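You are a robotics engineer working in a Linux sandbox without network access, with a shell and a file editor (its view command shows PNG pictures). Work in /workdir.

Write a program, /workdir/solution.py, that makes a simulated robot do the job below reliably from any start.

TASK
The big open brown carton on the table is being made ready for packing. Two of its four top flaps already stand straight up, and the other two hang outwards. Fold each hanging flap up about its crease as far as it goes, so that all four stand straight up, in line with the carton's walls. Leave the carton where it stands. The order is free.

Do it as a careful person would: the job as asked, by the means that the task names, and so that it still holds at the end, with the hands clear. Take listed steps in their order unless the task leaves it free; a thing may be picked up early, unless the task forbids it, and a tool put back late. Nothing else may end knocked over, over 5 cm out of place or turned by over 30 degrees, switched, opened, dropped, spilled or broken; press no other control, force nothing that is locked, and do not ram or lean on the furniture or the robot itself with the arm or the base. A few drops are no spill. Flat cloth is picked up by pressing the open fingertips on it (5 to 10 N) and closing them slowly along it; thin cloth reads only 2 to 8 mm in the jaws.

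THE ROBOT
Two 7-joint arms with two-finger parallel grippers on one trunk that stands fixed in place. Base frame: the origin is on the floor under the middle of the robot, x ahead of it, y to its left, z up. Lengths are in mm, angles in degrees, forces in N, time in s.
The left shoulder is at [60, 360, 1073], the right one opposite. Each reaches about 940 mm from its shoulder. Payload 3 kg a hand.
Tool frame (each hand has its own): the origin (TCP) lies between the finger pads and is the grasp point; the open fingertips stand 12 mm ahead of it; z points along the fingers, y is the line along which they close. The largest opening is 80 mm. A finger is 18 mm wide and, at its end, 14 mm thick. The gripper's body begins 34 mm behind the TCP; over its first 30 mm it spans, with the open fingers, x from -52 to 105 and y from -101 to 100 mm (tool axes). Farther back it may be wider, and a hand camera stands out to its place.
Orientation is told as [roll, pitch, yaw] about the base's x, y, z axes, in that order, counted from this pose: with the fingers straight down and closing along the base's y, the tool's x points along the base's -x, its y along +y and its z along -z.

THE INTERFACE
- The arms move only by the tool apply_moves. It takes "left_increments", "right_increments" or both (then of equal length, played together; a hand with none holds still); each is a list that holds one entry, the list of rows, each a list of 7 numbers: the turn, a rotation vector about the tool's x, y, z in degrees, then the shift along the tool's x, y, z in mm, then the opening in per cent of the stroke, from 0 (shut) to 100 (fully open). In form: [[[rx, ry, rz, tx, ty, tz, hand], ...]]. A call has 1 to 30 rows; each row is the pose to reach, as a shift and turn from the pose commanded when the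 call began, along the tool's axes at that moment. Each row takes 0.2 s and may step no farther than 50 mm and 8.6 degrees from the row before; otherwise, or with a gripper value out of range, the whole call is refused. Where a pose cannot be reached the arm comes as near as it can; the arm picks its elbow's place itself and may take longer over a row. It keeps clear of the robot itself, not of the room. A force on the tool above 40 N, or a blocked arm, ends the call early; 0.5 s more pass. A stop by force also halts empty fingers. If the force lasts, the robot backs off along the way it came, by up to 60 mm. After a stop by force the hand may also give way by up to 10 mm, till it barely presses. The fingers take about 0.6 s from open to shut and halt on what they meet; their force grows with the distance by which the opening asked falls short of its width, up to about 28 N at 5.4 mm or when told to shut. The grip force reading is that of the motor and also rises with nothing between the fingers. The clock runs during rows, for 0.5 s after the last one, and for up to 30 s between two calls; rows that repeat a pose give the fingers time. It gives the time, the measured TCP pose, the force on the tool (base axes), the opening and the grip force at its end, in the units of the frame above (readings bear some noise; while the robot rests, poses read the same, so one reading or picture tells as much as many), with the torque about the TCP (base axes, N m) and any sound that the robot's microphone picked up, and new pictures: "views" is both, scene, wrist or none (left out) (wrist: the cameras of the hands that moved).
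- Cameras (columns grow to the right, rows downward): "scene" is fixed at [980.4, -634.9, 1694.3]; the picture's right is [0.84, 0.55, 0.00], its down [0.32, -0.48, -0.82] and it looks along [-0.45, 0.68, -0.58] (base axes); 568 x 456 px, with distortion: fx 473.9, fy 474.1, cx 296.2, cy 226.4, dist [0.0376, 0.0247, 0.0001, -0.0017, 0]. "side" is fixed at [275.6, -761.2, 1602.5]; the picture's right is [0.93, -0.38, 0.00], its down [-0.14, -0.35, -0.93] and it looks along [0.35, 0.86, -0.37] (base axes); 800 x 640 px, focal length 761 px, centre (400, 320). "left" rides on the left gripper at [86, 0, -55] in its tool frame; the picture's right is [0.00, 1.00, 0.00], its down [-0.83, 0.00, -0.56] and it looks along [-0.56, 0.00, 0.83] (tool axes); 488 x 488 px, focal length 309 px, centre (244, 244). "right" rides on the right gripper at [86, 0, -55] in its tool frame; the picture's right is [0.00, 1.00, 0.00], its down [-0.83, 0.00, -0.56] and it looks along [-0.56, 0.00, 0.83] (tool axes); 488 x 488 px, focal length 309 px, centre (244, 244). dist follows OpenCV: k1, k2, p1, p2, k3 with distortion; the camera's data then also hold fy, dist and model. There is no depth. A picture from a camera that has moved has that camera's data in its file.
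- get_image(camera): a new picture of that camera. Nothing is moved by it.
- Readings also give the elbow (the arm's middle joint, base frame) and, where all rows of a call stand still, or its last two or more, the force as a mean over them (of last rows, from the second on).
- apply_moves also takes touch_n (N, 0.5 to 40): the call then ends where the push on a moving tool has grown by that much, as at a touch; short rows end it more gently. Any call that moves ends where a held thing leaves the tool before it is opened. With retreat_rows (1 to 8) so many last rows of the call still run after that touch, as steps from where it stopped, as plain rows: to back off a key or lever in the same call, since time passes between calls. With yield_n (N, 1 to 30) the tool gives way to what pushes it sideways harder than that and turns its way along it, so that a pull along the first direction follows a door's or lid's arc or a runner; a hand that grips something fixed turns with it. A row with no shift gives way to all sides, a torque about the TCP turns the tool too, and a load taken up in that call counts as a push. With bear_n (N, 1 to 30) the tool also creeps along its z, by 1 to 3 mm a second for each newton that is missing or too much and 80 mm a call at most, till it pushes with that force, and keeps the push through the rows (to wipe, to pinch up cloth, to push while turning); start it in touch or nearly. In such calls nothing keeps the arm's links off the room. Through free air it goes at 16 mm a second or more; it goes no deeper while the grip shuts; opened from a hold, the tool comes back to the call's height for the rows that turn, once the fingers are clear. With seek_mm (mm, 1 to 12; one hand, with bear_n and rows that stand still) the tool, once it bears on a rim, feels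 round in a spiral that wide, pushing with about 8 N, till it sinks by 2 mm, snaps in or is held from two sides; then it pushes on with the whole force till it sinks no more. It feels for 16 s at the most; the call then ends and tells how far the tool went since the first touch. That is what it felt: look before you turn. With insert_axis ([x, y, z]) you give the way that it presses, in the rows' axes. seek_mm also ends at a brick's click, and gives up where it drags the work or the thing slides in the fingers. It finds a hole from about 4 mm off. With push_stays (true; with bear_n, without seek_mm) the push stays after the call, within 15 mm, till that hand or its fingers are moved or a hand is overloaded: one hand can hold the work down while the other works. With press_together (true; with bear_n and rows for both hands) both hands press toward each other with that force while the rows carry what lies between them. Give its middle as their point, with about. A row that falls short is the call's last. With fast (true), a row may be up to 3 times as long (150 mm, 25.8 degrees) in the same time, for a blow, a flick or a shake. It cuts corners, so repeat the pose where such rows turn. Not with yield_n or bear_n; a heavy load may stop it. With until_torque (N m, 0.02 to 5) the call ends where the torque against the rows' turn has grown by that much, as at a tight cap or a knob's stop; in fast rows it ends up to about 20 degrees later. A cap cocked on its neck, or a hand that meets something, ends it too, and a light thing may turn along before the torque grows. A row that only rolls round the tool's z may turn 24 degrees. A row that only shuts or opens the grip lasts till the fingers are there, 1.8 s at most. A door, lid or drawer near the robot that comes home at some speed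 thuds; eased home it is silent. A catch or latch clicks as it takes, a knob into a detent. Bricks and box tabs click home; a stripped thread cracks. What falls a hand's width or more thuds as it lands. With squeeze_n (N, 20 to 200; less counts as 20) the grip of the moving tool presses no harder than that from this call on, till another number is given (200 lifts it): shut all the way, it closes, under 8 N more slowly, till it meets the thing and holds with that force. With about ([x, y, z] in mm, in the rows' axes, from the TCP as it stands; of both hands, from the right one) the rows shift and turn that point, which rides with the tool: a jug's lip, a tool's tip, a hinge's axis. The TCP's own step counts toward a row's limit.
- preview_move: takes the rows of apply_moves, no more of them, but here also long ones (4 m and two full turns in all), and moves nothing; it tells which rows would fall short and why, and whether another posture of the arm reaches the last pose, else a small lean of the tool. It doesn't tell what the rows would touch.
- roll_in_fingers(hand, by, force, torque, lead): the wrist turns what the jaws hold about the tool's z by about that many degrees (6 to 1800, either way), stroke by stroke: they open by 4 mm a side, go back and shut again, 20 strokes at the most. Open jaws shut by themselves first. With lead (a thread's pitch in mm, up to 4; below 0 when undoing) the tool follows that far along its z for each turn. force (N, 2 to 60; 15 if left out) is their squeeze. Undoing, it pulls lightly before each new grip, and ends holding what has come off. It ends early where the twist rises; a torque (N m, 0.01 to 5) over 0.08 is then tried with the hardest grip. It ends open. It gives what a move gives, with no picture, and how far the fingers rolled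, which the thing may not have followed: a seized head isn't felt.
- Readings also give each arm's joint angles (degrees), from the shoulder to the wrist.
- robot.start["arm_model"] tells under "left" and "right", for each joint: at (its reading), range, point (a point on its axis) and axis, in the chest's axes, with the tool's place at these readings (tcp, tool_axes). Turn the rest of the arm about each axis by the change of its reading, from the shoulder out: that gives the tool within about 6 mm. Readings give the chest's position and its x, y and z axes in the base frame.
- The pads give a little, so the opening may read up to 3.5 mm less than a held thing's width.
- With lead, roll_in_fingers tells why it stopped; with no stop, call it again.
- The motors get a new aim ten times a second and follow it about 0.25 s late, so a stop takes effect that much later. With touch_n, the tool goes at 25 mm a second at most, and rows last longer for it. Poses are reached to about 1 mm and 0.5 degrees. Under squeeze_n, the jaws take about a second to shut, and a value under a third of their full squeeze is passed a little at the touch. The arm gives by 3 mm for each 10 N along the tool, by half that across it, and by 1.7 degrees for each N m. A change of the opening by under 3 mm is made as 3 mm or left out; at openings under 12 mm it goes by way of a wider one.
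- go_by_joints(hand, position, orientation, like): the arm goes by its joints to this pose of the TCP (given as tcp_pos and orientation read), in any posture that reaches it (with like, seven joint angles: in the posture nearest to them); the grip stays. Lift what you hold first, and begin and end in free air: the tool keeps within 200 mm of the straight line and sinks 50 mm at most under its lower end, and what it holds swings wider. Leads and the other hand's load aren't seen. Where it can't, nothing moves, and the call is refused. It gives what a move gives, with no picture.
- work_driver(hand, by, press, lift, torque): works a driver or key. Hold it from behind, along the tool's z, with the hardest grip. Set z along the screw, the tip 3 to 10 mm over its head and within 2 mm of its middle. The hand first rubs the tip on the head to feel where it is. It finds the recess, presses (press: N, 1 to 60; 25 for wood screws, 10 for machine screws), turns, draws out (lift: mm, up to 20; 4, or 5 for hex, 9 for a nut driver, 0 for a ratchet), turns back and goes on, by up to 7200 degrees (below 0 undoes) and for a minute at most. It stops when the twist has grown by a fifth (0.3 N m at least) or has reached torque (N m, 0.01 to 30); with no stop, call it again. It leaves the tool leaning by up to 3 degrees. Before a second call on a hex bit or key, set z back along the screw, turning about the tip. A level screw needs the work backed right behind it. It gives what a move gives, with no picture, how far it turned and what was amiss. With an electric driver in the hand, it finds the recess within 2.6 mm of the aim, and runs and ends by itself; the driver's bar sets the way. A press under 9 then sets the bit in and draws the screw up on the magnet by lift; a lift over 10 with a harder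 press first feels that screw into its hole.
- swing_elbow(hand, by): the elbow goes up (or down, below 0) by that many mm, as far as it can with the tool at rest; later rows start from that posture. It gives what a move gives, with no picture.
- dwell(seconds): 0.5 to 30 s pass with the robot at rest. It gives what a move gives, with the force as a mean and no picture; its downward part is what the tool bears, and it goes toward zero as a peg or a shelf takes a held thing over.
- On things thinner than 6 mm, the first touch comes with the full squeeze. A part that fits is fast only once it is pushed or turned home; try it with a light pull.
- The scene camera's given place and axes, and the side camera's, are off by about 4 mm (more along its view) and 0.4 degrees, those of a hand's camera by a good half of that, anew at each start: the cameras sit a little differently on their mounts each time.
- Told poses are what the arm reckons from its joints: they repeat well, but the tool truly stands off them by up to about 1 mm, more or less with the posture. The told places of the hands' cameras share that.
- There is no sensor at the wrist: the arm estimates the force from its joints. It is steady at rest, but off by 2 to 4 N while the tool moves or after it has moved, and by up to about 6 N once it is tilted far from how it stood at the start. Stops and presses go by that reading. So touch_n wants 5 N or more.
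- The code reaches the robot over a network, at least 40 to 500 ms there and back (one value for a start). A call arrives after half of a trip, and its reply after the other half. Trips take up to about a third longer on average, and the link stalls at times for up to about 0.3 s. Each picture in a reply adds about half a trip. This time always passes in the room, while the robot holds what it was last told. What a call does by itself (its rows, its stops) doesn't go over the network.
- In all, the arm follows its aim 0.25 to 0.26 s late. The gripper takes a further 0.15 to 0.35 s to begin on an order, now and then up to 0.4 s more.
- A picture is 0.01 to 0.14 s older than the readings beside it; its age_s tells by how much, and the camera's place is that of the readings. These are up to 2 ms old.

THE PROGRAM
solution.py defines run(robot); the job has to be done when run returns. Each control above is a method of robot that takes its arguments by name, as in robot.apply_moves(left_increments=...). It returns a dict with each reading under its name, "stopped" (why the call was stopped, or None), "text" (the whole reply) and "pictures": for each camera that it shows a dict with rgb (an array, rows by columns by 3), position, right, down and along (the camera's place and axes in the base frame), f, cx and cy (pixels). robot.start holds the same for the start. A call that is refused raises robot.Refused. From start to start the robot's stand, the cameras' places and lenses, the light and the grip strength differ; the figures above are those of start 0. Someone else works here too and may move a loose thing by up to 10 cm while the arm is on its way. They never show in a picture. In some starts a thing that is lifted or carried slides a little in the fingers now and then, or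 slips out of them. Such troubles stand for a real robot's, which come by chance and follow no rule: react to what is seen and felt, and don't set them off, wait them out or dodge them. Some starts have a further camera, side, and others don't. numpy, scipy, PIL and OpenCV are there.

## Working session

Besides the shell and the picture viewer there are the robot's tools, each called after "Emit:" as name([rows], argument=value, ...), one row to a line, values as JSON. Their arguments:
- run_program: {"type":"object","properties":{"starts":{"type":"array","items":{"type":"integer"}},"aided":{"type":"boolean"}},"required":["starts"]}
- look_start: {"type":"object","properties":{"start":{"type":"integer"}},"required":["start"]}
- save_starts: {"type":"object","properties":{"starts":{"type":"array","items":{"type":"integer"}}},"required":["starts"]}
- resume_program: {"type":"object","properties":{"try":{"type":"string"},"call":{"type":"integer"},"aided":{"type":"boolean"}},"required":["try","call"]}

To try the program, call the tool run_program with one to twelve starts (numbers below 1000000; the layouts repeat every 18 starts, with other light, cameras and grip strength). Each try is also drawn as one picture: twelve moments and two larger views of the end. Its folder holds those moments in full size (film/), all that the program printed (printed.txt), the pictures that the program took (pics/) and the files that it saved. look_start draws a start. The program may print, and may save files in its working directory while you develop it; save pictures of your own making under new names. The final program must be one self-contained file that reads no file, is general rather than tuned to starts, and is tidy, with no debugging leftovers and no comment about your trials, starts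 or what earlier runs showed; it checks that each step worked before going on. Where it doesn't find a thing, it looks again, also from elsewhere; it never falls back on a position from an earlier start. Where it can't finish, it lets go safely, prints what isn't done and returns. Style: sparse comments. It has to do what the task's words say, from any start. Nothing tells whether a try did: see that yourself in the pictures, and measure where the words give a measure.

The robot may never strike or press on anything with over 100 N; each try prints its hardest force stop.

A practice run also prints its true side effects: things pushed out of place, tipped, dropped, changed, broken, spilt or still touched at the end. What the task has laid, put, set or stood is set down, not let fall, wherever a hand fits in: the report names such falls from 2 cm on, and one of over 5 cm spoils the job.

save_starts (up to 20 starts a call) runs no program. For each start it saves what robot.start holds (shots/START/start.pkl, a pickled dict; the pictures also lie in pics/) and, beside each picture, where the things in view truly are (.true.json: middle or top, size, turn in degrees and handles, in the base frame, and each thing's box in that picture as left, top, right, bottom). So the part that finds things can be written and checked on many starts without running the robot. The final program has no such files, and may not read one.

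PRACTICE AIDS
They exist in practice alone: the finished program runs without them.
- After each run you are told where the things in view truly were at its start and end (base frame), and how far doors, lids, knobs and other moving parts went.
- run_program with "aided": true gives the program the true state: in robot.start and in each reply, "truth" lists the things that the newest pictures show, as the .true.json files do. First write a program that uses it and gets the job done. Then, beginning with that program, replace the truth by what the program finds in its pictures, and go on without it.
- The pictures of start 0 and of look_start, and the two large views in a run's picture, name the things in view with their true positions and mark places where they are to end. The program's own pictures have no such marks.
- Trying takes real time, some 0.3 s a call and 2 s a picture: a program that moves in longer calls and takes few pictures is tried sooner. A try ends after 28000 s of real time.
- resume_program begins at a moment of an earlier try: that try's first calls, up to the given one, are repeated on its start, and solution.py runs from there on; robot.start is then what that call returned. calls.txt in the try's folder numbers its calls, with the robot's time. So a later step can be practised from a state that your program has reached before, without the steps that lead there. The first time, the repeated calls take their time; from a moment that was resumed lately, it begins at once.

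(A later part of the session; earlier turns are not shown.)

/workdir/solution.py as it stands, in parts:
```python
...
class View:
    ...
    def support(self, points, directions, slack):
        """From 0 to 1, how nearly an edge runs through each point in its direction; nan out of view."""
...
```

```bash
cd /workdir && cat solution.py
```

```text
"""Stand the hanging flaps of an open carton upright.

The carton is found by fitting a rim with four flaps to the straight edges in several pictures. Shut
fingertips then lift each hanging flap along its arc and ease it on until its stop is felt.
Lengths are in mm, angles in degrees, forces in N.
"""
import itertools
from collections import namedtuple

import cv2
import numpy as np
from scipy.ndimage import maximum_filter1d
from scipy.spatial.transform import Rotation

UP = np.array([0.0, 0.0, 1.0])

# A carton is one vector: the rectangle of its creases, its flaps' width and end slots, and their angles from upright.
X, Y, YAW, RIM, HALF_X, HALF_Y, FLAP, SLOT = range(8)
ANGLE, SIZE = 8, 12
NEAR, RIGHT, FAR, LEFT = range(4)
SIDE_NAMES = ("near", "right", "far", "left")
CARD = 3.0  # thickness of the board
CREASE_GAP = 2.0

ROOM_LOW, ROOM_HIGH = np.array([200.0, -700.0, 750.0]), np.array([1500.0, 700.0, 1400.0])
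SLANTS = 18  # classes of edge direction in a picture
CHANCE = 0.3  # support that any line gets in a cluttered picture
GRAZING = 0.12  # sine of the angle under which a flap counts as seen edge-on

# Position, yaw and pitch of the left and the right hand for looking over the table.
LOOKOUTS = (
    {"left": ([380, 330, 1530], -20, -18), "right": ([450, -330, 1480], 45, -18)},
    {"left": ([420, 480, 1490], -45, -18), "right": ([340, -120, 1540], 15, -20)},
    {"left": ([320, 150, 1550], -10, -22), "right": ([360, -430, 1510], 25, -22)},
)
FINGER_AHEAD, FINGER_HALF_WIDTH, WRIST_BEHIND = 12.0, 9.0, 207.0
EASY_REACH = 740.0  # from shoulder to wrist
OVERLAP = 24.0  # how far past a flap's free edge the fingertips go
NEARLY_UP, UPRIGHT, HANGING = 10.0, 2.5, 6.0

Outline = namedtuple("Outline", "points along inward normal side")
Pose = namedtuple("Pose", "position turn")


class Trouble(Exception):
    """A step did not work out."""


def heading(degrees):
    radians = np.radians(degrees)
    return np.stack([np.cos(radians), np.sin(radians), np.zeros_like(radians)], -1)


def unit(vectors):
    return vectors / np.maximum(np.linalg.norm(vectors, axis=-1, keepdims=True), 1e-9)


def creases(carton):
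    """Middle, outward direction, lengthwise direction and half length of the four flaps' creases."""
    outward = heading(carton[YAW] + 180.0 + 90.0 * np.arange(4))
    middle = carton[[X, Y, RIM]] + outward * carton[[HALF_X, HALF_Y] * 2, None]
    return middle, outward, np.roll(outward, -1, 0), carton[[HALF_Y, HALF_X] * 2] - carton[SLOT]


def crease(carton, side):
    return [part[side] for part in creases(carton)]


def panels(carton):
    """The four flaps and the four walls, each as a corner at its crease and two sides."""
    middle, outward, along, half = creases(carton)
    angle = np.radians(carton[ANGLE:])[:, None]
    radial = outward * np.sin(angle) + UP * np.cos(angle)
    length = 2 * along * half[:, None]
    corner = middle - length / 2
    return (np.vstack([corner + CREASE_GAP * radial, corner - CARD * (2 * outward + UP)]),
            np.vstack([length, length]),
            np.vstack([(carton[FLAP] - CREASE_GAP) * radial, np.tile(-2 * carton[FLAP] * UP, (4, 1))]))


def outline(carton):
    """Points round the flaps, with the directions along each edge, into its flap and normal to it."""
    corner, length, across = (part[:4, None] for part in panels(carton))
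    long, short = np.linspace(0.05, 0.95, 16)[:, None], np.linspace(0.1, 0.9, 8)[:, None]
    counts = [len(long), len(short), len(short), len(long)]
    points = np.concatenate([corner + across + long * length, corner + short * across,
                             corner + length + short * across, corner + long * length], 1)
    along = np.concatenate([length, across, across, length], 1).repeat(counts, 1)
    inward = np.concatenate([-across, length, -length, across], 1).repeat(counts, 1)
    along, inward = unit(along.reshape(-1, 3)), unit(inward.reshape(-1, 3))
    return Outline(points.reshape(-1, 3), along, inward, np.cross(along, inward), np.arange(4).repeat(sum(counts)))


class View:
    """One picture with its camera and the straight edges in it."""

    def __init__(self, name, picture):
        self.name, self.on_hand = name, name in ("left", "right")
        self.position = np.array(picture["position"], float)
        self.axes = np.array([picture["right"], picture["down"], picture["along"]], float)
        self.focal = np.array([picture["f"], picture.get("fy", picture["f"])], float)
        self.centre = np.array([picture["cx"], picture["cy"]], float) - 0.5
        rgb = np.asarray(picture["rgb"], np.uint8)
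        self.size = np.array(rgb.shape[1::-1])
        if picture.get("dist") is not None:
            matrix = np.vstack([np.column_stack([np.diag(self.focal), self.centre]), [0.0, 0.0, 1.0]])
            maps = cv2.initUndistortRectifyMap(matrix, np.array(picture["dist"], float), None, matrix,
                                               rgb.shape[1::-1], cv2.CV_32FC1)
            rgb = cv2.remap(rgb, *maps, cv2.INTER_LINEAR, borderMode=cv2.BORDER_REPLICATE)
        self.tone = np.log1p(cv2.GaussianBlur(rgb.astype(np.float32), (0, 0), 0.6) / 20.0)
        self.segments = self._segments()
        self.gaps = self._gaps()

    def _segments(self):
        redness = cv2.GaussianBlur(self.tone[..., 0] - self.tone[..., 1], (0, 0), 1.0)
        found = [np.zeros((0, 1, 4))]
        for layer in (self.tone.mean(2) * 97.0, 80.0 + redness * 300.0):
            lines = cv2.createLineSegmentDetector(quant=1.0).detect(np.clip(layer, 0, 255).astype(np.uint8))[0]
            if lines is not None:
                found.append(lines)
        segments = np.concatenate(found).reshape(-1, 2, 2)
        return segments[np.linalg.norm(segments[:, 1] - segments[:, 0], axis=1) > 14]

    def _gaps(self):
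        """For each slant, every pixel's distance from the nearest edge of that slant."""
        slant = self._slant(self.segments[:, 1] - self.segments[:, 0])
        gaps = []
        for index in range(SLANTS):
            canvas = np.full(self.size[::-1], 255, np.uint8)
            alike = np.abs((slant - index + SLANTS / 2) % SLANTS - SLANTS / 2) < 0.9
            cv2.polylines(canvas, list(np.round(self.segments[alike]).astype(np.int32)), False, 0)
            gaps.append(np.minimum(cv2.distanceTransform(canvas, cv2.DIST_L2, 3), 500.0))
        return np.array(gaps)

    @staticmethod
    def _slant(steps):
        return np.arctan2(steps[..., 1], steps[..., 0]) / np.pi * SLANTS

    def project(self, points, mount=None):
        local = (points - self.position) @ self.axes.T
        if mount is not None:
            local = (local - mount[:3]) @ Rotation.from_rotvec(mount[3:], degrees=True).as_matrix()
        return self.centre + self.focal * local[..., :2] / np.maximum(local[..., 2:], 1.0)

    def rays(self, pixels):
        return (pixels - self.centre) / self.focal @ self.axes[:2] + self.axes[2]

    def shows(self, pixels):
        """Which pixels lie in the picture and off the open fingers."""
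        inside = ((pixels > 3) & (pixels < self.size - 4)).all(-1)
        if self.on_hand:
            slope = (pixels - self.centre) / self.focal
            inside &= (slope[..., 1] < 0.25) | (np.abs(slope[..., 0]) < 0.32)
        return inside

    def faces(self, carton, edges):
        """Which outline points are neither covered by the carton nor seen edge-on."""
        corner, length, across = panels(carton)
        sight = self.position - edges.points
        normal = unit(np.cross(length, across))
        ahead = (corner * normal).sum(1) - edges.points @ normal.T
        closing = sight @ normal.T
        share = ahead / np.where(np.abs(closing) < 1e-6, 1e-6, closing)
        covered = (share > 0) & (share < 1) & (np.abs(ahead) > 1.0)
        for side in (length, across):
            part = (edges.points @ side.T + share * (sight @ side.T) - (corner * side).sum(1)) / (side * side).sum(1)
            covered &= (part > 0) & (part < 1)
        return ~covered.any(1) & (np.abs((unit(sight) * edges.normal).sum(1)) > GRAZING)

    def near_face(self, edges):
        """The outline's points on the face of the board that this camera sees."""
        facing = np.sign(((self.position - edges.points) * edges.normal).sum(1))
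        return edges.points + CARD / 2 * facing[:, None] * edges.normal

    def support(self, points, directions, slack):
        """From 0 to 1, how nearly an edge runs through each point in its direction; nan out of view."""
        pixels = self.project(points)
        slant = np.round(self._slant(self.project(points + directions) - pixels)).astype(int) % SLANTS
        spot = np.clip(np.round(pixels), 0, self.size - 1).astype(int)
        depth = (points - self.position) @ self.axes[2]
        gap = self.gaps[slant, spot[..., 1], spot[..., 0]] * depth / self.focal[0]
        value = np.exp(-0.5 * (gap / (slack + (0.0 if self.on_hand else 4.0))) ** 2)
        return np.where(self.shows(pixels), value, np.nan)

    def borders(self, edges, pixels, reach):
        """Each point's outward direction in the picture, and how far that way its plain flap ends."""
        origin = self.project(edges.points)
        tangents = unit(self.project(edges.points + edges.along) - origin)
        normals = tangents[:, ::-1] * [1, -1]
        normals *= np.sign(((origin - self.project(edges.points + edges.inward)) * normals).sum(1))[:, None]
        steps = np.arange(-reach - 1.0, reach + 1.1, 0.5)
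        line = pixels[:, None] + steps[:, None] * normals[:, None]
        profile = np.mean([cv2.remap(self.tone, (line + shift * tangents[:, None]).astype(np.float32), None,
                                     cv2.INTER_LINEAR, borderMode=cv2.BORDER_REPLICATE)
                           for shift in np.linspace(-5.0, 5.0, 9)], 0)
        slope = np.linalg.norm(profile[:, 2:] - profile[:, :-2], axis=-1)
        before, peak, after = slope[:, :-2], slope[:, 1:-1], slope[:, 2:]
        offset = steps[2:-2] + 0.25 * (after - before) / np.maximum(2 * peak - before - after, 1e-6)
        found = (peak > np.maximum(before, after)) & (peak > 0.035 + 0.05 * slope.max(1, keepdims=True))
        first = np.arange(len(pixels)), found.argmax(1)
        return normals, np.where(found[first], offset[first], np.nan)


def evidence(views, carton):
    """Per view and outline point: the support it gets, or nan where it cannot be seen."""
    edges = outline(carton)
    return np.array([np.where(view.faces(carton, edges), view.support(edges.points, edges.along, 5.0), np.nan)
                     for view in views])


def score(views, carton):
    return np.nansum(evidence(views, carton) - CHANCE)


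def convincing(support, points, level):
    """Whether enough points are in view, with enough support on average."""
    seen = support[np.isfinite(support)]
    return len(seen) >= points and seen.mean() >= level


def level_edges(views, count=14):
    """Heights and headings of the longest level edges on which the views agree."""
    heights = np.arange(ROOM_LOW[2], ROOM_HIGH[2], 4.0)
    found = []
    for view in (view for view in views if view.on_hand):
        others = [other for other in views if other is not view]
        for segment in view.segments:
            rays = view.rays(segment)
            if np.linalg.norm(segment[1] - segment[0]) < 45 or rays[:, 2].max() > -0.1:
                continue
            ends = view.position + rays * ((heights - view.position[2])[:, None] / rays[:, 2])[..., None]
            span = ends[:, 1] - ends[:, 0]
            points = ends[:, :1] + np.linspace(0, 1, 12)[:, None] * span[:, None]
            seen = sum(np.nan_to_num(other.support(points, unit(span)[:, None], 5.0)) * (1.0 if other.on_hand else 0.5)
                       for other in others).mean(1)
            merit = seen * ((ends >= ROOM_LOW - 1) & (ends <= ROOM_HIGH + 1)).all((1, 2))
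            best = merit.argmax()
            yaw = (np.degrees(np.arctan2(span[best, 1], span[best, 0])) + 45.0) % 90.0 - 45.0
            found.append((merit[best] * np.linalg.norm(span[best]), heights[best], yaw))
    levels = []
    for _, height, yaw in sorted(found, reverse=True):
        if all(abs(height - other) > 6.0 or abs(yaw - turn) > 1.5 for other, turn in levels):
            levels.append((height, yaw))
    return levels[:count]


def agreed(views, points, direction):
    """The support that at least two views give."""
    return np.sort([np.nan_to_num(view.support(points, direction, 6.0)) for view in views], 0)[-2]


def rims(views, height, yaw, count=3, cell=5.0):
    """The best supported rectangles at this height and heading, each with its merit."""
    ticks = np.arange(-650.0, 651.0, cell)
    ahead, aside = heading(yaw), heading(yaw + 90.0)
    origin = np.r_[(ROOM_LOW + ROOM_HIGH)[:2] / 2, height]
    grid = origin + ticks[:, None, None] * ahead + ticks[None, :, None] * aside
    sums, pairs = [], []
    for lines in (agreed(views, grid, aside), agreed(views, grid, ahead).T):
        total = (lines ** 2).sum(1)
        peaks = np.flatnonzero(total == maximum_filter1d(total, 5))
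        peaks = np.sort(peaks[np.argsort(-total[peaks])[:8]])
        pairs.append([(i, j) for i, j in itertools.combinations(peaks, 2) if (j - i) * cell > 200.0])
        sums.append(np.cumsum(lines - CHANCE, 1))
    found = []
    for (i, j), (m, n) in itertools.product(*pairs):
        merit = (sums[0][[i, j], n] - sums[0][[i, j], m]).sum() + (sums[1][[m, n], j] - sums[1][[m, n], i]).sum()
        x, y, _ = (grid[i, m] + grid[j, n]) / 2
        found.append((merit, (x, y, yaw, height, (j - i) * cell / 2, (n - m) * cell / 2)))
    return sorted(found, reverse=True)[:count]


def flap_support(views, carton, side, angles, widths):
    """Summed support for one flap's outline, by angle and width."""
    middle, outward, along, half = crease(carton, side)
    radians = np.radians(angles)[:, None, None, None]
    radial = outward * np.sin(radians) + UP * np.cos(radians)
    across = radial * widths[:, None, None]
    short = np.linspace(0.15, 0.95, 8)[:, None]
    edges = [(middle + across + np.linspace(-0.95, 0.95, 16)[:, None] * half * along, along),
             (middle + half * along + short * across, radial), (middle - half * along + short * across, radial)]
    total = 0.0
    for view in views:
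        sight = view.position - middle
        apart = np.radians(angles) - np.arctan2(sight @ outward, sight[2])
        seen = (np.abs(np.sin(apart)) > GRAZING) & (apart < np.pi)
        total += seen[:, None] * sum(np.nansum(view.support(*edge, 6.0) - CHANCE, -1) for edge in edges)
    return total


def with_flaps(views, rim):
    """The carton whose flaps best suit this rim."""
    carton = np.r_[rim, np.zeros(SIZE - len(rim))]
    carton[SLOT] = 3 * CARD
    angles, widths = np.arange(0.0, 166.0, 2.5), np.arange(80.0, 321.0, 6.0)
    support = np.array([flap_support(views, carton, side, angles, widths) for side in range(4)])
    width = support.max(1).sum(0).argmax()
    carton[FLAP], carton[ANGLE:] = widths[width], angles[support[:, :, width].argmax(1)]
    return carton


def best_angles(views, carton, sides, margin):
    """The carton with these flaps at the angles that are better supported by at least the margin."""
    for side in sides:
        options = np.tile(carton, (86, 1))
        options[:, ANGLE + side] = np.linspace(0.0, 170.0, len(options))
        scores = np.array([score(views, option) for option in options])
        if scores.max() > score(views, carton) + margin:
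            carton = options[scores.argmax()]
    return carton


def best_place(views, carton):
    """The carton at the best supported place and heading in the neighbourhood."""
    ticks = np.arange(-150.0, 151.0, 10.0)
    shifts = np.array([(x, y, 0.0) for x in ticks for y in ticks])
    found = []
    for turn in np.arange(-30.0, 31.0, 3.0):
        option = carton.copy()
        option[YAW] += turn
        edges = outline(option)
        merit = 0.0
        for view in views:
            seen = np.flatnonzero(view.faces(option, edges))[::2]
            merit += np.nansum(view.support(edges.points[seen] + shifts[:, None], edges.along[seen], 7.0) - CHANCE, 1)
        option[[X, Y]] += shifts[merit.argmax(), :2]
        found.append((merit.max(), option))
    return max(found, key=lambda pair: pair[0])[1]


def refine(views, carton, spread, mounts):
    """Fit the carton's outline, and small errors in the cameras' mounts, to the borders in the views."""
    prior = np.concatenate([carton] + [mounts.get(view.name, np.zeros(6)) for view in views])
    spread = np.concatenate([spread] + [np.repeat([1.5, 0.2] if view.on_hand else [4.0, 0.4], 3)
                                        * (0.3 if view.name in mounts else 1.0) for view in views])

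    def pixels_of(state):
        edges = outline(state[:SIZE])
        return np.array([view.project(view.near_face(edges), mount)
                         for view, mount in zip(views, state[SIZE:].reshape(-1, 6))])

    state = prior.copy()
    for reach in (9, 9, 7, 6, 5, 4, 4, 3, 3):
        edges, pixels = outline(state[:SIZE]), pixels_of(state)
        normals, offsets = map(np.array, zip(*(view.borders(edges, at, reach) for view, at in zip(views, pixels))))
        seen = np.array([view.shows(at) & view.faces(state[:SIZE], edges) for view, at in zip(views, pixels)])
        seen &= np.isfinite(offsets)
        offsets = np.nan_to_num(offsets).ravel()
        weights = 0.45 * seen.ravel() / (1 + (offsets / (0.3 * reach)) ** 2)
        jacobian = np.array([((pixels_of(state + nudge) - pixels) * normals).sum(-1).ravel() / 0.01
                             for nudge in 0.01 * np.eye(len(state))])
        information = jacobian * weights @ jacobian.T + np.diag(spread ** -2.0)
        state += np.linalg.solve(information, jacobian @ (weights * offsets) + (prior - state) / spread ** 2)
    return state[:SIZE], {view.name: mount for view, mount in zip(views, state[SIZE:].reshape(-1, 6))}


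def find_carton(views):
    """The carton and the cameras' mount errors from a search of the whole work space, or None."""
    found = sorted((rim for level in level_edges(views) for rim in rims(views, *level)), reverse=True)
    if not found:
        return None
    carton = max((with_flaps(views, rim) for _, rim in found[:6]), key=lambda option: score(views, option))
    spread = np.array([30.0, 30.0, 5.0] + [30.0] * 4 + [10.0] * 5)
    carton = best_angles(views, refine(views, carton, spread, {})[0], range(4), 0.0)
    return refine(views, carton, spread, {})


def track_carton(views, carton, mounts, sides):
    """A known carton's present place, and the present angles of these flaps."""
    spread = np.array([30.0, 30.0, 5.0] + [0.1] * 5 + [10.0 if side in sides else 0.5 for side in range(4)])
    fits = [refine(views, best_angles(views, guess, sides, 4.0), spread, mounts)[0]
            for guess in (carton, best_place(views, carton))]
    return max(fits, key=lambda fit: score(views, fit))


def tool_turn(yaw, pitch, roll=0.0):
    fingers_down = Rotation.from_euler("y", 180.0, degrees=True)
    return Rotation.from_euler("xyz", [roll, pitch, yaw], degrees=True) * fingers_down


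class Hand:
    """One arm, with the pose that it was last told to hold."""

    def __init__(self, robot, name):
        self.robot, self.name = robot, name
        start = robot.start
        self.shoulder = start["chest position"] + np.dot(start["arm_model"][name]["point"][0], start["chest axes"])
        self.pose = self.measured(start)

    def measured(self, reading):
        roll, pitch, yaw = reading[self.name + "_orientation"]
        return Pose(np.array(reading[self.name + "_tcp_pos"], float), tool_turn(yaw, pitch, roll))

    def move(self, poses, opening=0.0, step=40.0, rest=0):
        """Go through the poses in straight lines and check the arrival."""
        path = [self.pose]
        for pose in poses:
            last = path[-1]
            shift, turn = pose.position - last.position, (last.turn.inv() * pose.turn).as_rotvec()
            count = int(max(np.linalg.norm(shift) / step, np.degrees(np.linalg.norm(turn)) / 7.0)) + 1
            path += [Pose(last.position + share * shift, last.turn * Rotation.from_rotvec(share * turn))
                     for share in np.arange(1, count + 1) / count]
        path += path[-1:] * rest
        for first in range(1, len(path), 30):
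            part, back = path[first:first + 30], self.pose.turn.inv()
            rows = [np.r_[(back * pose.turn).as_rotvec(degrees=True), back.apply(pose.position - self.pose.position),
                          opening].tolist() for pose in part]
            reading = self.robot.apply_moves(**{self.name + "_increments": [rows]})
            self.pose, reached = part[-1], self.measured(reading)
            if (reading["stopped"] or np.linalg.norm(reached.position - self.pose.position) > 8.0
                    or np.degrees((reached.turn.inv() * self.pose.turn).magnitude()) > 3.0):
                self.pose = reached
                raise Trouble(f"the {self.name} hand did not arrive ({reading['stopped'] or 'out of reach'})")
        return reading


class Fold:
    """The poses with which one hand raises one flap of the carton as it now stands."""

    def __init__(self, carton, side, hand):
        self.carton, self.side, self.hand = carton, side, hand
        middle, self.outward, along, half = crease(carton, side)
        towards_hand = np.sign((hand.shoulder - middle) @ along) * along
        for offset in np.linspace(0.0, half - 35.0, 20):
            self.pivot = middle + offset * towards_hand
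            top = self.touching(0.0)
            if np.linalg.norm(top.position - top.turn.apply([0, 0, WRIST_BEHIND]) - hand.shoulder) < EASY_REACH:
                break

    def touching(self, angle, below=0.0):
        """The fingers lie under the flap's edge while it is low, and push on its face once it is steep."""
        dip = np.interp(angle, [0.0, 75.0, 125.0, 170.0], [22.0, 15.0, 12.0, -20.0])
        radial, ahead = (self.outward * np.sin(turn) + UP * np.cos(turn) for turn in np.radians([angle, -90.0 - dip]))
        normal, above = (self.outward * np.cos(turn) - UP * np.sin(turn) for turn in np.radians([angle, -90.0 - dip]))
        tip = self.pivot + self.carton[FLAP] * radial + CARD / 2 * normal
        tip += OVERLAP * (ahead if angle > 90.0 - dip else -radial)
        yaw = self.carton[YAW] + 90.0 * self.side
        # At the near flap the hand works with its camera on top, which keeps the wrist off its limits.
        turn = tool_turn(yaw + 180.0, 90.0 - dip) if self.side == NEAR else tool_turn(yaw, dip - 90.0)
        return Pose(tip - FINGER_AHEAD * ahead - (FINGER_HALF_WIDTH + below) * above, turn)

    def entry(self):
        return self.touching(self.first_angle(), below=18.0)

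    def first_angle(self):
        return max(self.carton[ANGLE + self.side], NEARLY_UP + 4.0)

    def arc(self):
        return [self.touching(angle) for angle in np.r_[np.arange(self.first_angle(), NEARLY_UP, -5.0), NEARLY_UP]]

    def outside(self, pose):
        """The pose drawn back beyond the flap's swing."""
        short = self.carton[FLAP] + 45.0 - (pose.position - self.pivot) @ self.outward
        return Pose(pose.position + short * self.outward, pose.turn)

    def raised(self, pose):
        return Pose(np.r_[pose.position[:2], max(pose.position[2], self.carton[RIM] + 70.0)], pose.turn)

    def lookout(self):
        """Above the carton's near corner on this hand's side, facing its middle."""
        sign = 1.0 if self.hand.name == "left" else -1.0
        offset = (-(self.carton[HALF_X] + 145.0) * heading(self.carton[YAW]) + (self.carton[FLAP] + 145.0) * UP
                  + sign * (self.carton[HALF_Y] + 190.0) * heading(self.carton[YAW] + 90.0))
        yaw = np.degrees(np.arctan2(-offset[1], -offset[0]))
        return Pose(self.carton[[X, Y, RIM]] + offset, tool_turn(yaw, -18.0))


class Job:
    def __init__(self, robot):
        self.robot = robot
        self.hands = {name: Hand(robot, name) for name in ("left", "right")}
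        self.fixed_cameras = [name for name in robot.start["pictures"] if name not in self.hands]
        self.carton, self.mounts = None, {}

    def look(self, hands, sides=()):
        """Update the carton, and the angles of these flaps, if new pictures show them clearly."""
        names = [*hands, *self.fixed_cameras]
        views = [View(name, self.robot.get_image(camera=name)["pictures"][name]) for name in names]
        if self.carton is None:
            fit = find_carton(views)
        else:
            fit = track_carton(views, self.carton, self.mounts, sides), self.mounts
        if fit is None:
            return False
        support, flaps = evidence(views, fit[0]), outline(fit[0]).side
        print('DBG', list(hands), sides, np.round(fit[0], 1).tolist(), np.round(np.nanmean(support, 1), 2), [(int(np.isfinite(support[:, flaps == s]).sum()), round(float(np.nanmean(support[:, flaps == s])), 2)) for s in range(4)])
        if not (convincing(support[:len(hands)], 40 * len(hands), 0.5)
                and all(convincing(support[:, flaps == side], 16, 0.35) for side in sides)):
            return False
        self.carton, self.mounts = fit
        return True

    def survey(self, sides=()):
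        for lookouts in LOOKOUTS:
            for name, (position, yaw, pitch) in lookouts.items():
                self.hands[name].move([Pose(np.array(position, float), tool_turn(yaw, pitch))], opening=100.0)
            if self.look(self.hands, sides):
                return
        raise Trouble("the carton was not seen clearly")

    def watch(self, fold, sides=()):
        """Look with the idle hand; tell how far the fold's crease has moved since it was planned."""
        if not self.look([name for name in self.hands if name != fold.hand.name], sides):
            raise Trouble("the carton was lost from sight")
        return np.linalg.norm(Fold(self.carton, fold.side, fold.hand).pivot - fold.pivot)

    def approach(self, side, hand):
        """Bring the shut fingers in front of the flap, following the carton if it is moved."""
        for _ in range(4):
            fold = Fold(self.carton, side, hand)
            ready = fold.outside(fold.entry())
            hand.move([fold.raised(ready)])
            if self.watch(fold) > 15.0:
                continue
            hand.move([ready], step=30.0)
            if self.watch(fold) <= 15.0:
                return
            self.draw_back(side, hand)
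        raise Trouble("the carton does not keep still")

    def draw_back(self, side, hand):
        fold = Fold(self.carton, side, hand)
        clear = fold.outside(hand.pose)
        hand.move([clear, fold.raised(clear)], step=30.0)

    def lift(self, side, hand):
        fold = Fold(self.carton, side, hand)
        hand.move([fold.entry(), *fold.arc()], step=20.0)
        self.carton[ANGLE + side] = min(self.carton[ANGLE + side], NEARLY_UP)
        if self.watch(fold, [side]) > 15.0:
            raise Trouble("the carton shifted")
        if self.carton[ANGLE + side] > NEARLY_UP + 5.0:
            raise Trouble("the flap did not follow the fingers")

    def ease_home(self, side, hand):
        """Push on in small steps till the stop resists: a few newtons more would slide an empty carton."""
        fold = Fold(self.carton, side, hand)
        home = fold.touching(0.0)
        loads = []
        for short in np.arange(12.0, -9.1, -1.5):
            reading = hand.move([Pose(home.position + short * fold.outward, home.turn)], step=8.0, rest=3)
            force = np.array(reading.get(hand.name + "_mean force", reading[hand.name + "_wrist_force"]))
            lag = hand.measured(reading).position - hand.pose.position
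            loads.append((force + 1.5 * lag) @ fold.outward)
            if len(loads) > 2 and loads[-1] > np.median(loads[:-1]) + 3.2:
                break
        print('DBG loads', short, np.round(loads, 1).tolist())
        self.carton[ANGLE + side] = 0.0

    def raise_flap(self, side):
        """One attempt at a flap; it ends with the hand clear and the flap's angle measured anew."""
        on_left = side == LEFT or (side == NEAR and crease(self.carton, NEAR)[0][1] < 0.0)
        hand = self.hands["left" if on_left else "right"]
        hand.move([Fold(self.carton, side, hand).lookout()], opening=100.0)
        try:
            self.approach(side, hand)
            self.lift(side, hand)
            self.ease_home(side, hand)
        except (Trouble, self.robot.Refused) as trouble:
            print(f"{SIDE_NAMES[side]} flap: {trouble}")
        self.draw_back(side, hand)
        hand.move([Fold(self.carton, side, hand).lookout()], opening=100.0)
        if not self.look(self.hands, [side]):
            self.survey([side])


def run(robot):
    job = Job(robot)
    undone = None
    try:
        job.survey()
        undone = [side for side in (RIGHT, LEFT, NEAR, FAR) if job.carton[ANGLE + side] > HANGING]
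        for side in [side for side in undone if side != FAR]:
            for _ in range(3):
                job.raise_flap(side)
                if job.carton[ANGLE + side] < UPRIGHT:
                    undone.remove(side)
                    break
    except (Trouble, robot.Refused) as trouble:
        print(f"Stopped: {trouble}")
    if undone is None:
        print("Not done: no flap was folded up.")
    elif undone:
        print("Not done: not seen upright:", ", ".join(SIDE_NAMES[side] + " flap" for side in undone))
    else:
        print("All four flaps stand upright.")
```

```bash
cd /workdir && ls . dev runs
```

```text
.:
dev
pics
runs
shots
solution.py
start0

dev:
k2.py
kin.py
rec.py
see.py
sheet.py
sheet_left.png
sheet_right.png
sheet_scene.png
sheet_side.png
t1.py
t2.py
v.png
z1.py
z2.py
z3.py

runs:
002_start0
003_start0
004_start0
004_start1
005_start13
005_start2
005_start3
005_start4
005_start7
005_start9
```

Emit:
run_program(starts=[18,19,20])

```text
start 18: the program ran to its end; ended at 99 s after 64 calls; force stops 0; side effects: none; picture: runs/006_start18/film.png
truly, at the start (base frame, mm): big carton right flap middle [513.0, 100.0, 1076.0], turned to 125.3 degrees (shut 0.0, open 172.0); big carton back flap middle [850.0, -217.0, 1076.0], turned to 125.3 degrees (shut 0.0, open 172.0)
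truly, at the end (base frame, mm): big carton right flap middle [594.0, 100.0, 1228.0], turned to -0.0 degrees (shut 0.0, open 172.0); big carton back flap middle [850.0, -136.0, 1228.0], turned to -0.0 degrees (shut 0.0, open 172.0)
truly, parts that move: big carton right flap turns from 0 (shut) to 172 (open) degrees: 125.3 at the start, -0 to 125.9 on the way, -0 at the end; big carton back flap turns from 0 (shut) to 172 (open) degrees: 125.3 at the start, -0 to 125.3 on the way, -0 at the end; big carton front flap turns from 0 (shut) to 172 (open) degrees: -0 at the start, -0 to -0 on the way, -0 at the end
DBG ['left', 'right'] () [850.5, 98.0, -0.1, 1129.2, 256.4, 237.3, 191.9, 12.6, 125.1, 124.6, 0.3, -1.9] [0.88 0.89 0.69 0.94] [(178, 0.89), (105, 0.87), (105, 0.86), (86, 0.88)]
DBG ['left'] () [850.2, 97.9, -0.1, 1129.2, 256.4, 237.3, 191.9, 12.6, 125.1, 124.7, 0.3, -2.0] [0.85 0.69 0.7 ] [(130, 0.65), (57, 0.62), (67, 0.88), (48, 0.93)]
DBG ['left'] () [850.5, 98.1, -0.1, 1129.2, 256.4, 237.3, 191.9, 12.6, 125.1, 124.7, 0.4, -2.0] [0.87 0.69 0.88] [(130, 0.8), (57, 0.78), (67, 0.86), (48, 0.92)]
DBG ['left'] [1] [850.5, 98.8, -0.1, 1129.2, 256.4, 237.3, 191.9, 12.6, 125.2, 10.5, 0.4, -2.2] [0.86 0.73 0.79] [(130, 0.86), (104, 0.84), (56, 0.79), (48, 0.57)]
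DBG loads -3.0 [-0.2, 0.3, 0.9, 0.6, 1.0, 0.8, -0.0, -0.5, -0.6, 0.4, 4.8]
DBG ['left', 'right'] [1] [850.4, 98.8, -0.1, 1129.2, 256.5, 237.2, 191.9, 12.6, 125.5, -0.2, 0.5, -2.1] [0.88 0.84 0.75 0.94] [(178, 0.87), (143, 0.87), (80, 0.82), (70, 0.91)]
DBG ['left'] () [850.7, 98.9, -0.1, 1129.2, 256.5, 237.2, 191.9, 12.6, 125.6, -0.4, 0.5, -2.1] [0.88 0.75 0.93] [(130, 0.85), (108, 0.88), (55, 0.86), (33, 0.93)]
DBG ['left'] () [850.5, 99.1, -0.1, 1129.2, 256.5, 237.2, 191.9, 12.6, 125.6, -0.4, 0.6, -2.1] [0.87 0.75 0.94] [(130, 0.86), (108, 0.88), (55, 0.84), (33, 0.94)]
DBG ['left'] [0] [851.3, 99.1, -0.2, 1129.2, 256.5, 237.2, 191.8, 12.6, 9.4, -0.4, 0.5, -2.0] [0.73 0.73 0.92] [(84, 0.63), (95, 0.86), (56, 0.82), (33, 0.94)]
DBG loads 0.0 [0.7, 0.4, 0.3, 1.3, 0.7, 1.1, 0.9, 2.1, 5.9]
DBG ['left', 'right'] [0] [850.9, 98.7, -0.1, 1129.2, 256.5, 237.3, 191.8, 12.6, -0.4, -0.2, 0.4, -2.0] [0.74 0.77 0.74 0.92] [(116, 0.6), (126, 0.86), (81, 0.84), (53, 0.92)]
All four flaps stand upright.

start 19: the program ran to its end; ended at 112 s after 66 calls; force stops 0; side effects: none; picture: runs/006_start19/film.png
truly, at the start (base frame, mm): big carton right flap middle [513.0, 200.0, 1076.0], turned to 125.3 degrees (shut 0.0, open 172.0); big carton back flap middle [850.0, -117.0, 1076.0], turned to 125.3 degrees (shut 0.0, open 172.0)
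truly, at the end (base frame, mm): big carton right flap middle [594.0, 201.0, 1228.0], turned to -0.0 degrees (shut 0.0, open 172.0); big carton back flap middle [849.0, -36.0, 1228.0], turned to -0.0 degrees (shut 0.0, open 172.0)
truly, parts that move: big carton right flap turns from 0 (shut) to 172 (open) degrees: 125.3 at the start, -0 to 125.9 on the way, -0 at the end; big carton back flap turns from 0 (shut) to 172 (open) degrees: 125.3 at the start, -0 to 125.3 on the way, -0 at the end; big carton front flap turns from 0 (shut) to 172 (open) degrees: -0 at the start, -0 to -0 on the way, -0 at the end
DBG ['left', 'right'] () [848.3, 198.4, -0.0, 1133.3, 256.2, 237.2, 191.4, 12.4, 124.9, 124.7, 0.6, -1.0] [0.92 0.67 0.92 0.9 ] [(191, 0.87), (148, 0.89), (132, 0.74), (126, 0.84)]
DBG ['left'] () [848.7, 198.5, -0.1, 1133.3, 256.2, 237.2, 191.4, 12.4, 124.9, 124.8, 0.6, -0.9] [0.9  0.89 0.53] [(143, 0.69), (100, 0.68), (88, 0.78), (97, 0.87)]
DBG ['left'] () [848.5, 198.4, -0.1, 1133.3, 256.2, 237.2, 191.4, 12.4, 124.9, 124.8, 0.6, -0.9] [0.93 0.93 0.73] [(143, 0.88), (100, 0.72), (88, 0.88), (97, 0.91)]
DBG ['left'] [1] [848.3, 199.7, -0.1, 1133.3, 256.2, 237.1, 191.4, 12.4, 125.1, 10.3, 0.5, -0.9] [0.94 0.71 0.42] [(139, 0.64), (122, 0.77), (66, 0.67), (97, 0.62)]
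DBG loads -3.0 [-4.0, -2.8, -2.4, -0.9, -5.7, -3.8, -2.7, -2.1, -3.1, -0.3, 3.9]
DBG ['left', 'right'] [1] [848.0, 199.7, -0.2, 1133.3, 256.2, 237.1, 191.4, 12.4, 125.3, -0.1, 0.5, -1.0] [0.9  0.69 0.92 0.91] [(184, 0.86), (164, 0.87), (89, 0.81), (128, 0.85)]
DBG ['left'] () [848.3, 199.6, -0.2, 1133.3, 256.2, 237.1, 191.4, 12.4, 125.3, -0.2, 0.4, -0.9] [0.91 0.93 0.91] [(136, 0.93), (130, 0.91), (64, 0.88), (91, 0.93)]
DBG ['left'] () [848.3, 199.7, -0.2, 1133.3, 256.2, 237.1, 191.4, 12.4, 125.3, -0.1, 0.4, -0.9] [0.9  0.94 0.91] [(136, 0.93), (130, 0.89), (64, 0.88), (91, 0.94)]
DBG ['left'] [0] [849.3, 199.6, -0.2, 1133.3, 256.2, 237.1, 191.3, 12.4, 9.9, -0.2, 0.4, -0.8] [0.76 0.95 0.82] [(138, 0.77), (118, 0.88), (64, 0.88), (76, 0.87)]
DBG loads -3.0 [1.8, 1.8, 2.1, 1.0, -0.7, 1.8, 2.5, 0.7, 1.8, 5.0, 10.5]
DBG ['left', 'right'] [0] [848.5, 199.9, -0.2, 1133.3, 256.2, 237.1, 191.3, 12.4, -0.6, 0.0, 0.3, -1.1] [0.75 0.59 0.95 0.79] [(171, 0.67), (148, 0.85), (89, 0.8), (101, 0.79)]
All four flaps stand upright.

start 20: the program ran to its end; ended at 99 s after 68 calls; force stops 0; side effects: none; picture: runs/006_start20/film.png
truly, at the start (base frame, mm): big carton right flap middle [513.0, 150.0, 1076.0], turned to 125.3 degrees (shut 0.0, open 172.0); big carton back flap middle [850.0, -167.0, 1076.0], turned to 125.3 degrees (shut 0.0, open 172.0)
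truly, at the end (base frame, mm): big carton right flap middle [594.0, 151.0, 1228.0], turned to -0.0 degrees (shut 0.0, open 172.0); big carton back flap middle [849.0, -86.0, 1228.0], turned to -0.0 degrees (shut 0.0, open 172.0)
truly, parts that move: big carton right flap turns from 0 (shut) to 172 (open) degrees: 125.3 at the start, -0 to 125.9 on the way, -0 at the end; big carton back flap turns from 0 (shut) to 172 (open) degrees: 125.3 at the start, -0 to 125.3 on the way, -0 at the end; big carton front flap turns from 0 (shut) to 172 (open) degrees: -0 at the start, -0 to -0 on the way, -0 at the end
DBG ['left', 'right'] () [845.1, 147.1, 0.1, 1136.0, 256.3, 237.8, 191.6, 12.8, 125.4, 124.7, 0.4, -2.3] [0.96 0.64 0.95 0.93] [(192, 0.92), (119, 0.89), (134, 0.81), (118, 0.75)]
DBG ['left'] () [844.9, 147.3, 0.0, 1136.0, 256.3, 237.8, 191.6, 12.8, 125.5, 124.8, 0.4, -2.2] [0.96 0.92 0.47] [(144, 0.7), (70, 0.78), (95, 0.77), (83, 0.68)]
DBG ['left'] () [845.1, 147.6, 0.0, 1136.0, 256.3, 237.8, 191.6, 12.8, 125.5, 124.8, 0.5, -2.1] [0.98 0.93 0.74] [(144, 0.86), (70, 0.69), (95, 0.96), (83, 0.88)]
DBG ['left'] [1] [845.2, 148.5, -0.0, 1136.0, 256.3, 237.8, 191.6, 12.8, 125.6, 10.7, 0.6, -2.1] [0.93 0.83 0.51] [(142, 0.76), (122, 0.85), (68, 0.73), (78, 0.54)]
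DBG loads -4.5 [2.0, 1.8, 1.5, 1.5, 0.9, 0.7, 0.2, 0.4, -0.6, 0.8, 2.8, 7.3]
DBG ['left', 'right'] [1] [845.1, 148.2, -0.0, 1136.0, 256.3, 237.8, 191.5, 12.8, 125.7, 0.1, 0.6, -2.0] [0.96 0.58 0.95 0.94] [(188, 0.91), (163, 0.87), (92, 0.81), (112, 0.76)]
DBG ['left'] () [845.4, 148.5, -0.0, 1136.0, 256.4, 237.8, 191.5, 12.8, 125.8, 0.0, 0.6, -1.9] [0.94 0.94 0.95] [(140, 0.95), (129, 0.96), (67, 0.94), (75, 0.92)]
DBG ['left'] () [845.3, 148.5, -0.0, 1135.9, 256.4, 237.8, 191.5, 12.8, 125.8, 0.0, 0.6, -1.8] [0.95 0.94 0.96] [(140, 0.96), (129, 0.97), (67, 0.94), (75, 0.91)]
DBG ['left'] [0] [846.5, 148.6, -0.1, 1135.9, 256.4, 237.7, 191.5, 12.8, 10.4, -0.0, 0.6, -1.8] [0.85 0.89 0.87] [(140, 0.77), (118, 0.96), (66, 0.95), (60, 0.84)]
DBG loads -4.5 [1.7, 1.0, 1.8, 2.2, 0.7, 1.4, 1.4, 1.0, 0.7, 0.8, 1.2, 4.9]
DBG ['left', 'right'] [0] [845.6, 148.1, -0.1, 1135.9, 256.4, 237.7, 191.5, 12.7, -0.7, 0.1, 0.5, -1.9] [0.8  0.47 0.9  0.86] [(172, 0.7), (147, 0.86), (91, 0.83), (86, 0.66)]
All four flaps stand upright.
```

View /workdir/runs/006_start19/film.png

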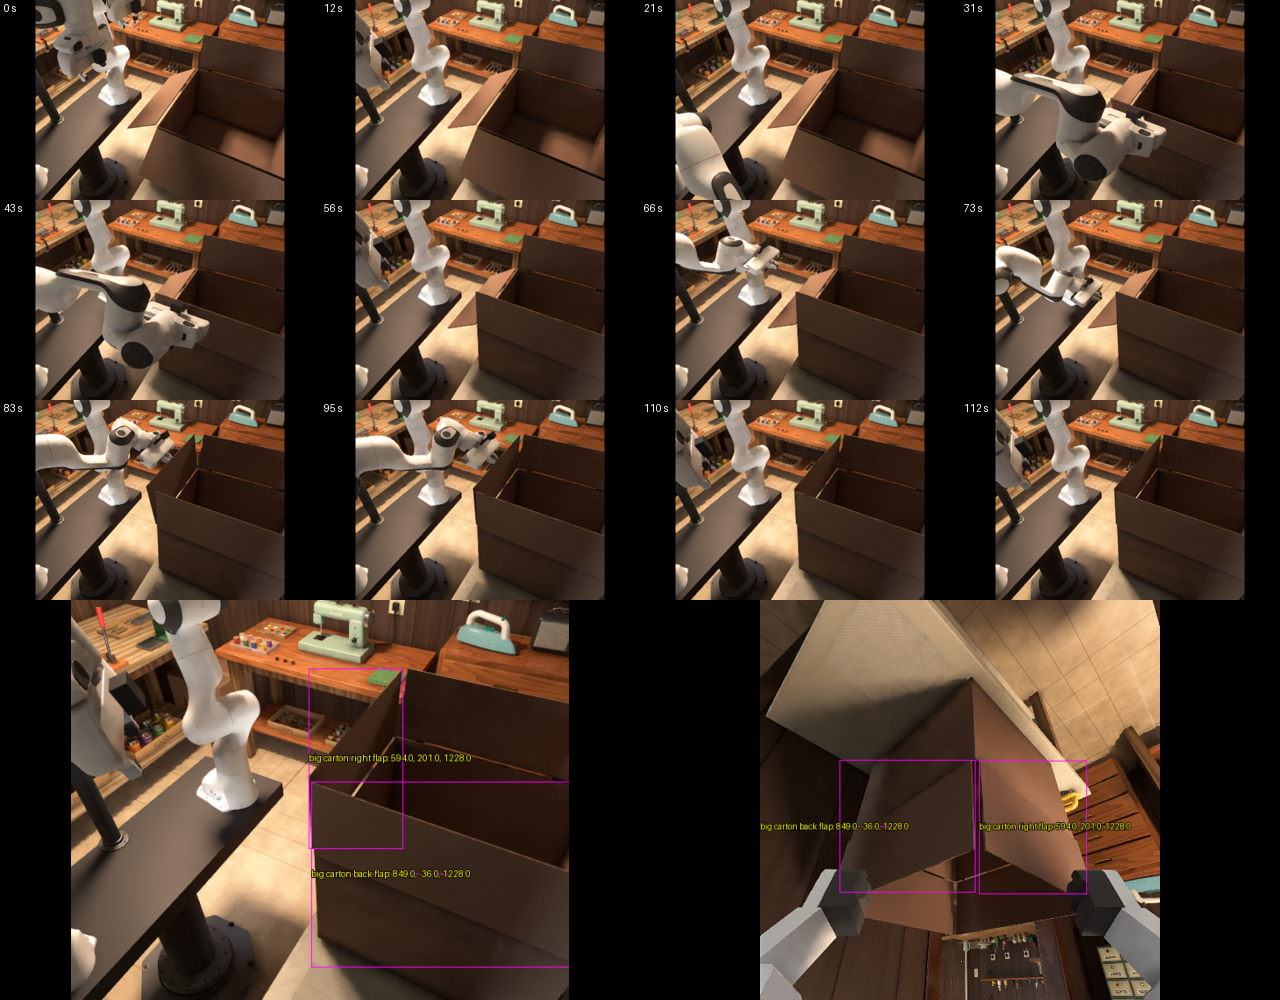

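```bash
cd /workdir && ls runs/006_start19 runs/006_start19/pics | head -80; cat runs/006_start19/calls.txt | cut -c1-200
```

```text
runs/006_start19:
calls.txt
film
film.png
pics
printed.txt
solution.py

runs/006_start19/pics:
000_left.json
000_left.png
000_right.json
000_right.png
000_scene.json
000_scene.png
000_side.json
000_side.png
003_left.json
003_left.png
004_right.json
004_right.png
005_scene.json
005_scene.png
006_side.json
006_side.png
010_left.json
010_left.png
011_scene.json
011_scene.png
012_side.json
012_side.png
014_left.json
014_left.png
015_scene.json
015_scene.png
016_side.json
016_side.png
019_left.json
019_left.png
020_scene.json
020_scene.png
021_side.json
021_side.png
039_left.json
039_left.png
040_right.json
040_right.png
041_scene.json
041_scene.png
042_side.json
042_side.png
046_left.json
046_left.png
047_scene.json
047_scene.png
048_side.json
048_side.png
050_left.json
050_left.png
051_scene.json
051_scene.png
052_side.json
052_side.png
055_left.json
055_left.png
056_scene.json
056_scene.png
057_side.json
057_side.png
075_left.json
075_left.png
076_right.json
076_right.png
077_scene.json
077_scene.png
078_side.json
078_side.png
1 1.7 s apply_moves
2 3.9 s apply_moves
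3 4.2 s get_image
4 4.7 s get_image
5 5.2 s get_image
6 5.8 s get_image
7 11.7 s apply_moves
8 14.8 s apply_moves
9 15.1 s get_image
10 15.6 s get_image
11 16.1 s get_image
12 20.0 s apply_moves
13 20.3 s get_image
14 20.8 s get_image
15 21.3 s get_image
16 29.8 s apply_moves
17 30.1 s get_image
18 30.6 s get_image
19 31.1 s get_image
20 34.8 s apply_moves
21 36.3 s apply_moves
22 37.9 s apply_moves
23 39.5 s apply_moves
24 41.0 s apply_moves
25 42.6 s apply_moves
26 44.2 s apply_moves
27 45.8 s apply_moves
28 47.4 s apply_moves
29 48.9 s apply_moves
30 50.5 s apply_moves
31 53.1 s apply_moves
32 55.9 s apply_moves
33 56.1 s get_image
34 56.6 s get_image
35 57.1 s get_image
36 57.6 s get_image
37 61.1 s apply_moves
38 66.4 s apply_moves
39 66.6 s get_image
40 67.2 s get_image
41 67.7 s get_image
42 71.8 s apply_moves
43 72.1 s get_image
44 72.7 s get_image
45 73.2 s get_image
46 81.7 s apply_moves
47 82.0 s get_image
48 82.5 s get_image
49 83.1 s get_image
50 87.1 s apply_moves
51 88.7 s apply_moves
52 90.2 s apply_moves
53 91.8 s apply_moves
54 93.4 s apply_moves
55 94.9 s apply_moves
56 96.5 s apply_moves
57 98.1 s apply_moves
58 99.7 s apply_moves
59 101.2 s apply_moves
60 102.8 s apply_moves
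61 105.4 s apply_moves
62 110.4 s apply_moves
63 110.6 s get_image
64 111.1 s get_image
65 111.7 s get_image
66 112.2 s get_image
```

```bash
cd /workdir && cp solution.py dev/sol_v1.py && python - <<'EOF'
s=open('solution.py').read()
s=s.replace("""        print('DBG', list(hands), sides, np.round(fit[0], 1).tolist(), np.round(np.nanmean(support, 1), 2), [(int(np.isfinite(support[:, flaps == s]).sum()), round(float(np.nanmean(support[:, flaps == s])), 2)) for s in range(4)])
""","""        open('dbg.txt', 'a').write(str(['LOOK', names, list(sides), np.round(fit[0], 1).tolist(), np.round(np.nanmean(support, 1), 2).tolist(), round(float(np.nanmean(support[:len(hands)])), 2), [(int(np.isfinite(support[:, flaps == s]).sum()), round(float(np.nanmean(support[:, flaps == s])), 2)) for s in range(4)]]) + '\\n')  # DBG
""")
s=s.replace("""            if len(loads) > 2 and loads[-1] > np.median(loads[:-1]) + 3.2:
                break
        print('DBG loads', short, np.round(loads, 1).tolist())
""","""            open('dbg.txt', 'a').write(str(['STEP', side, float(short), round(float(force @ fold.outward), 2), round(float(np.array(reading[hand.name + "_wrist_force"]) @ fold.outward), 2), round(float(lag @ fold.outward), 2), hand.name + "_mean force" in reading]) + '\\n')  # DBG
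            if len(loads) > 3 and min(loads[-2:]) > np.median(loads[:-2]) + 2.5:
                break
""")
open('solution.py','w').write(s)
EOF
grep -n DBG solution.py | cut -c1-100
```

```text
486:        open('dbg.txt', 'a').write(str(['LOOK', names, list(sides), np.round(fit[0], 1).tolist()
545:            open('dbg.txt', 'a').write(str(['STEP', side, float(short), round(float(force @ fold
```

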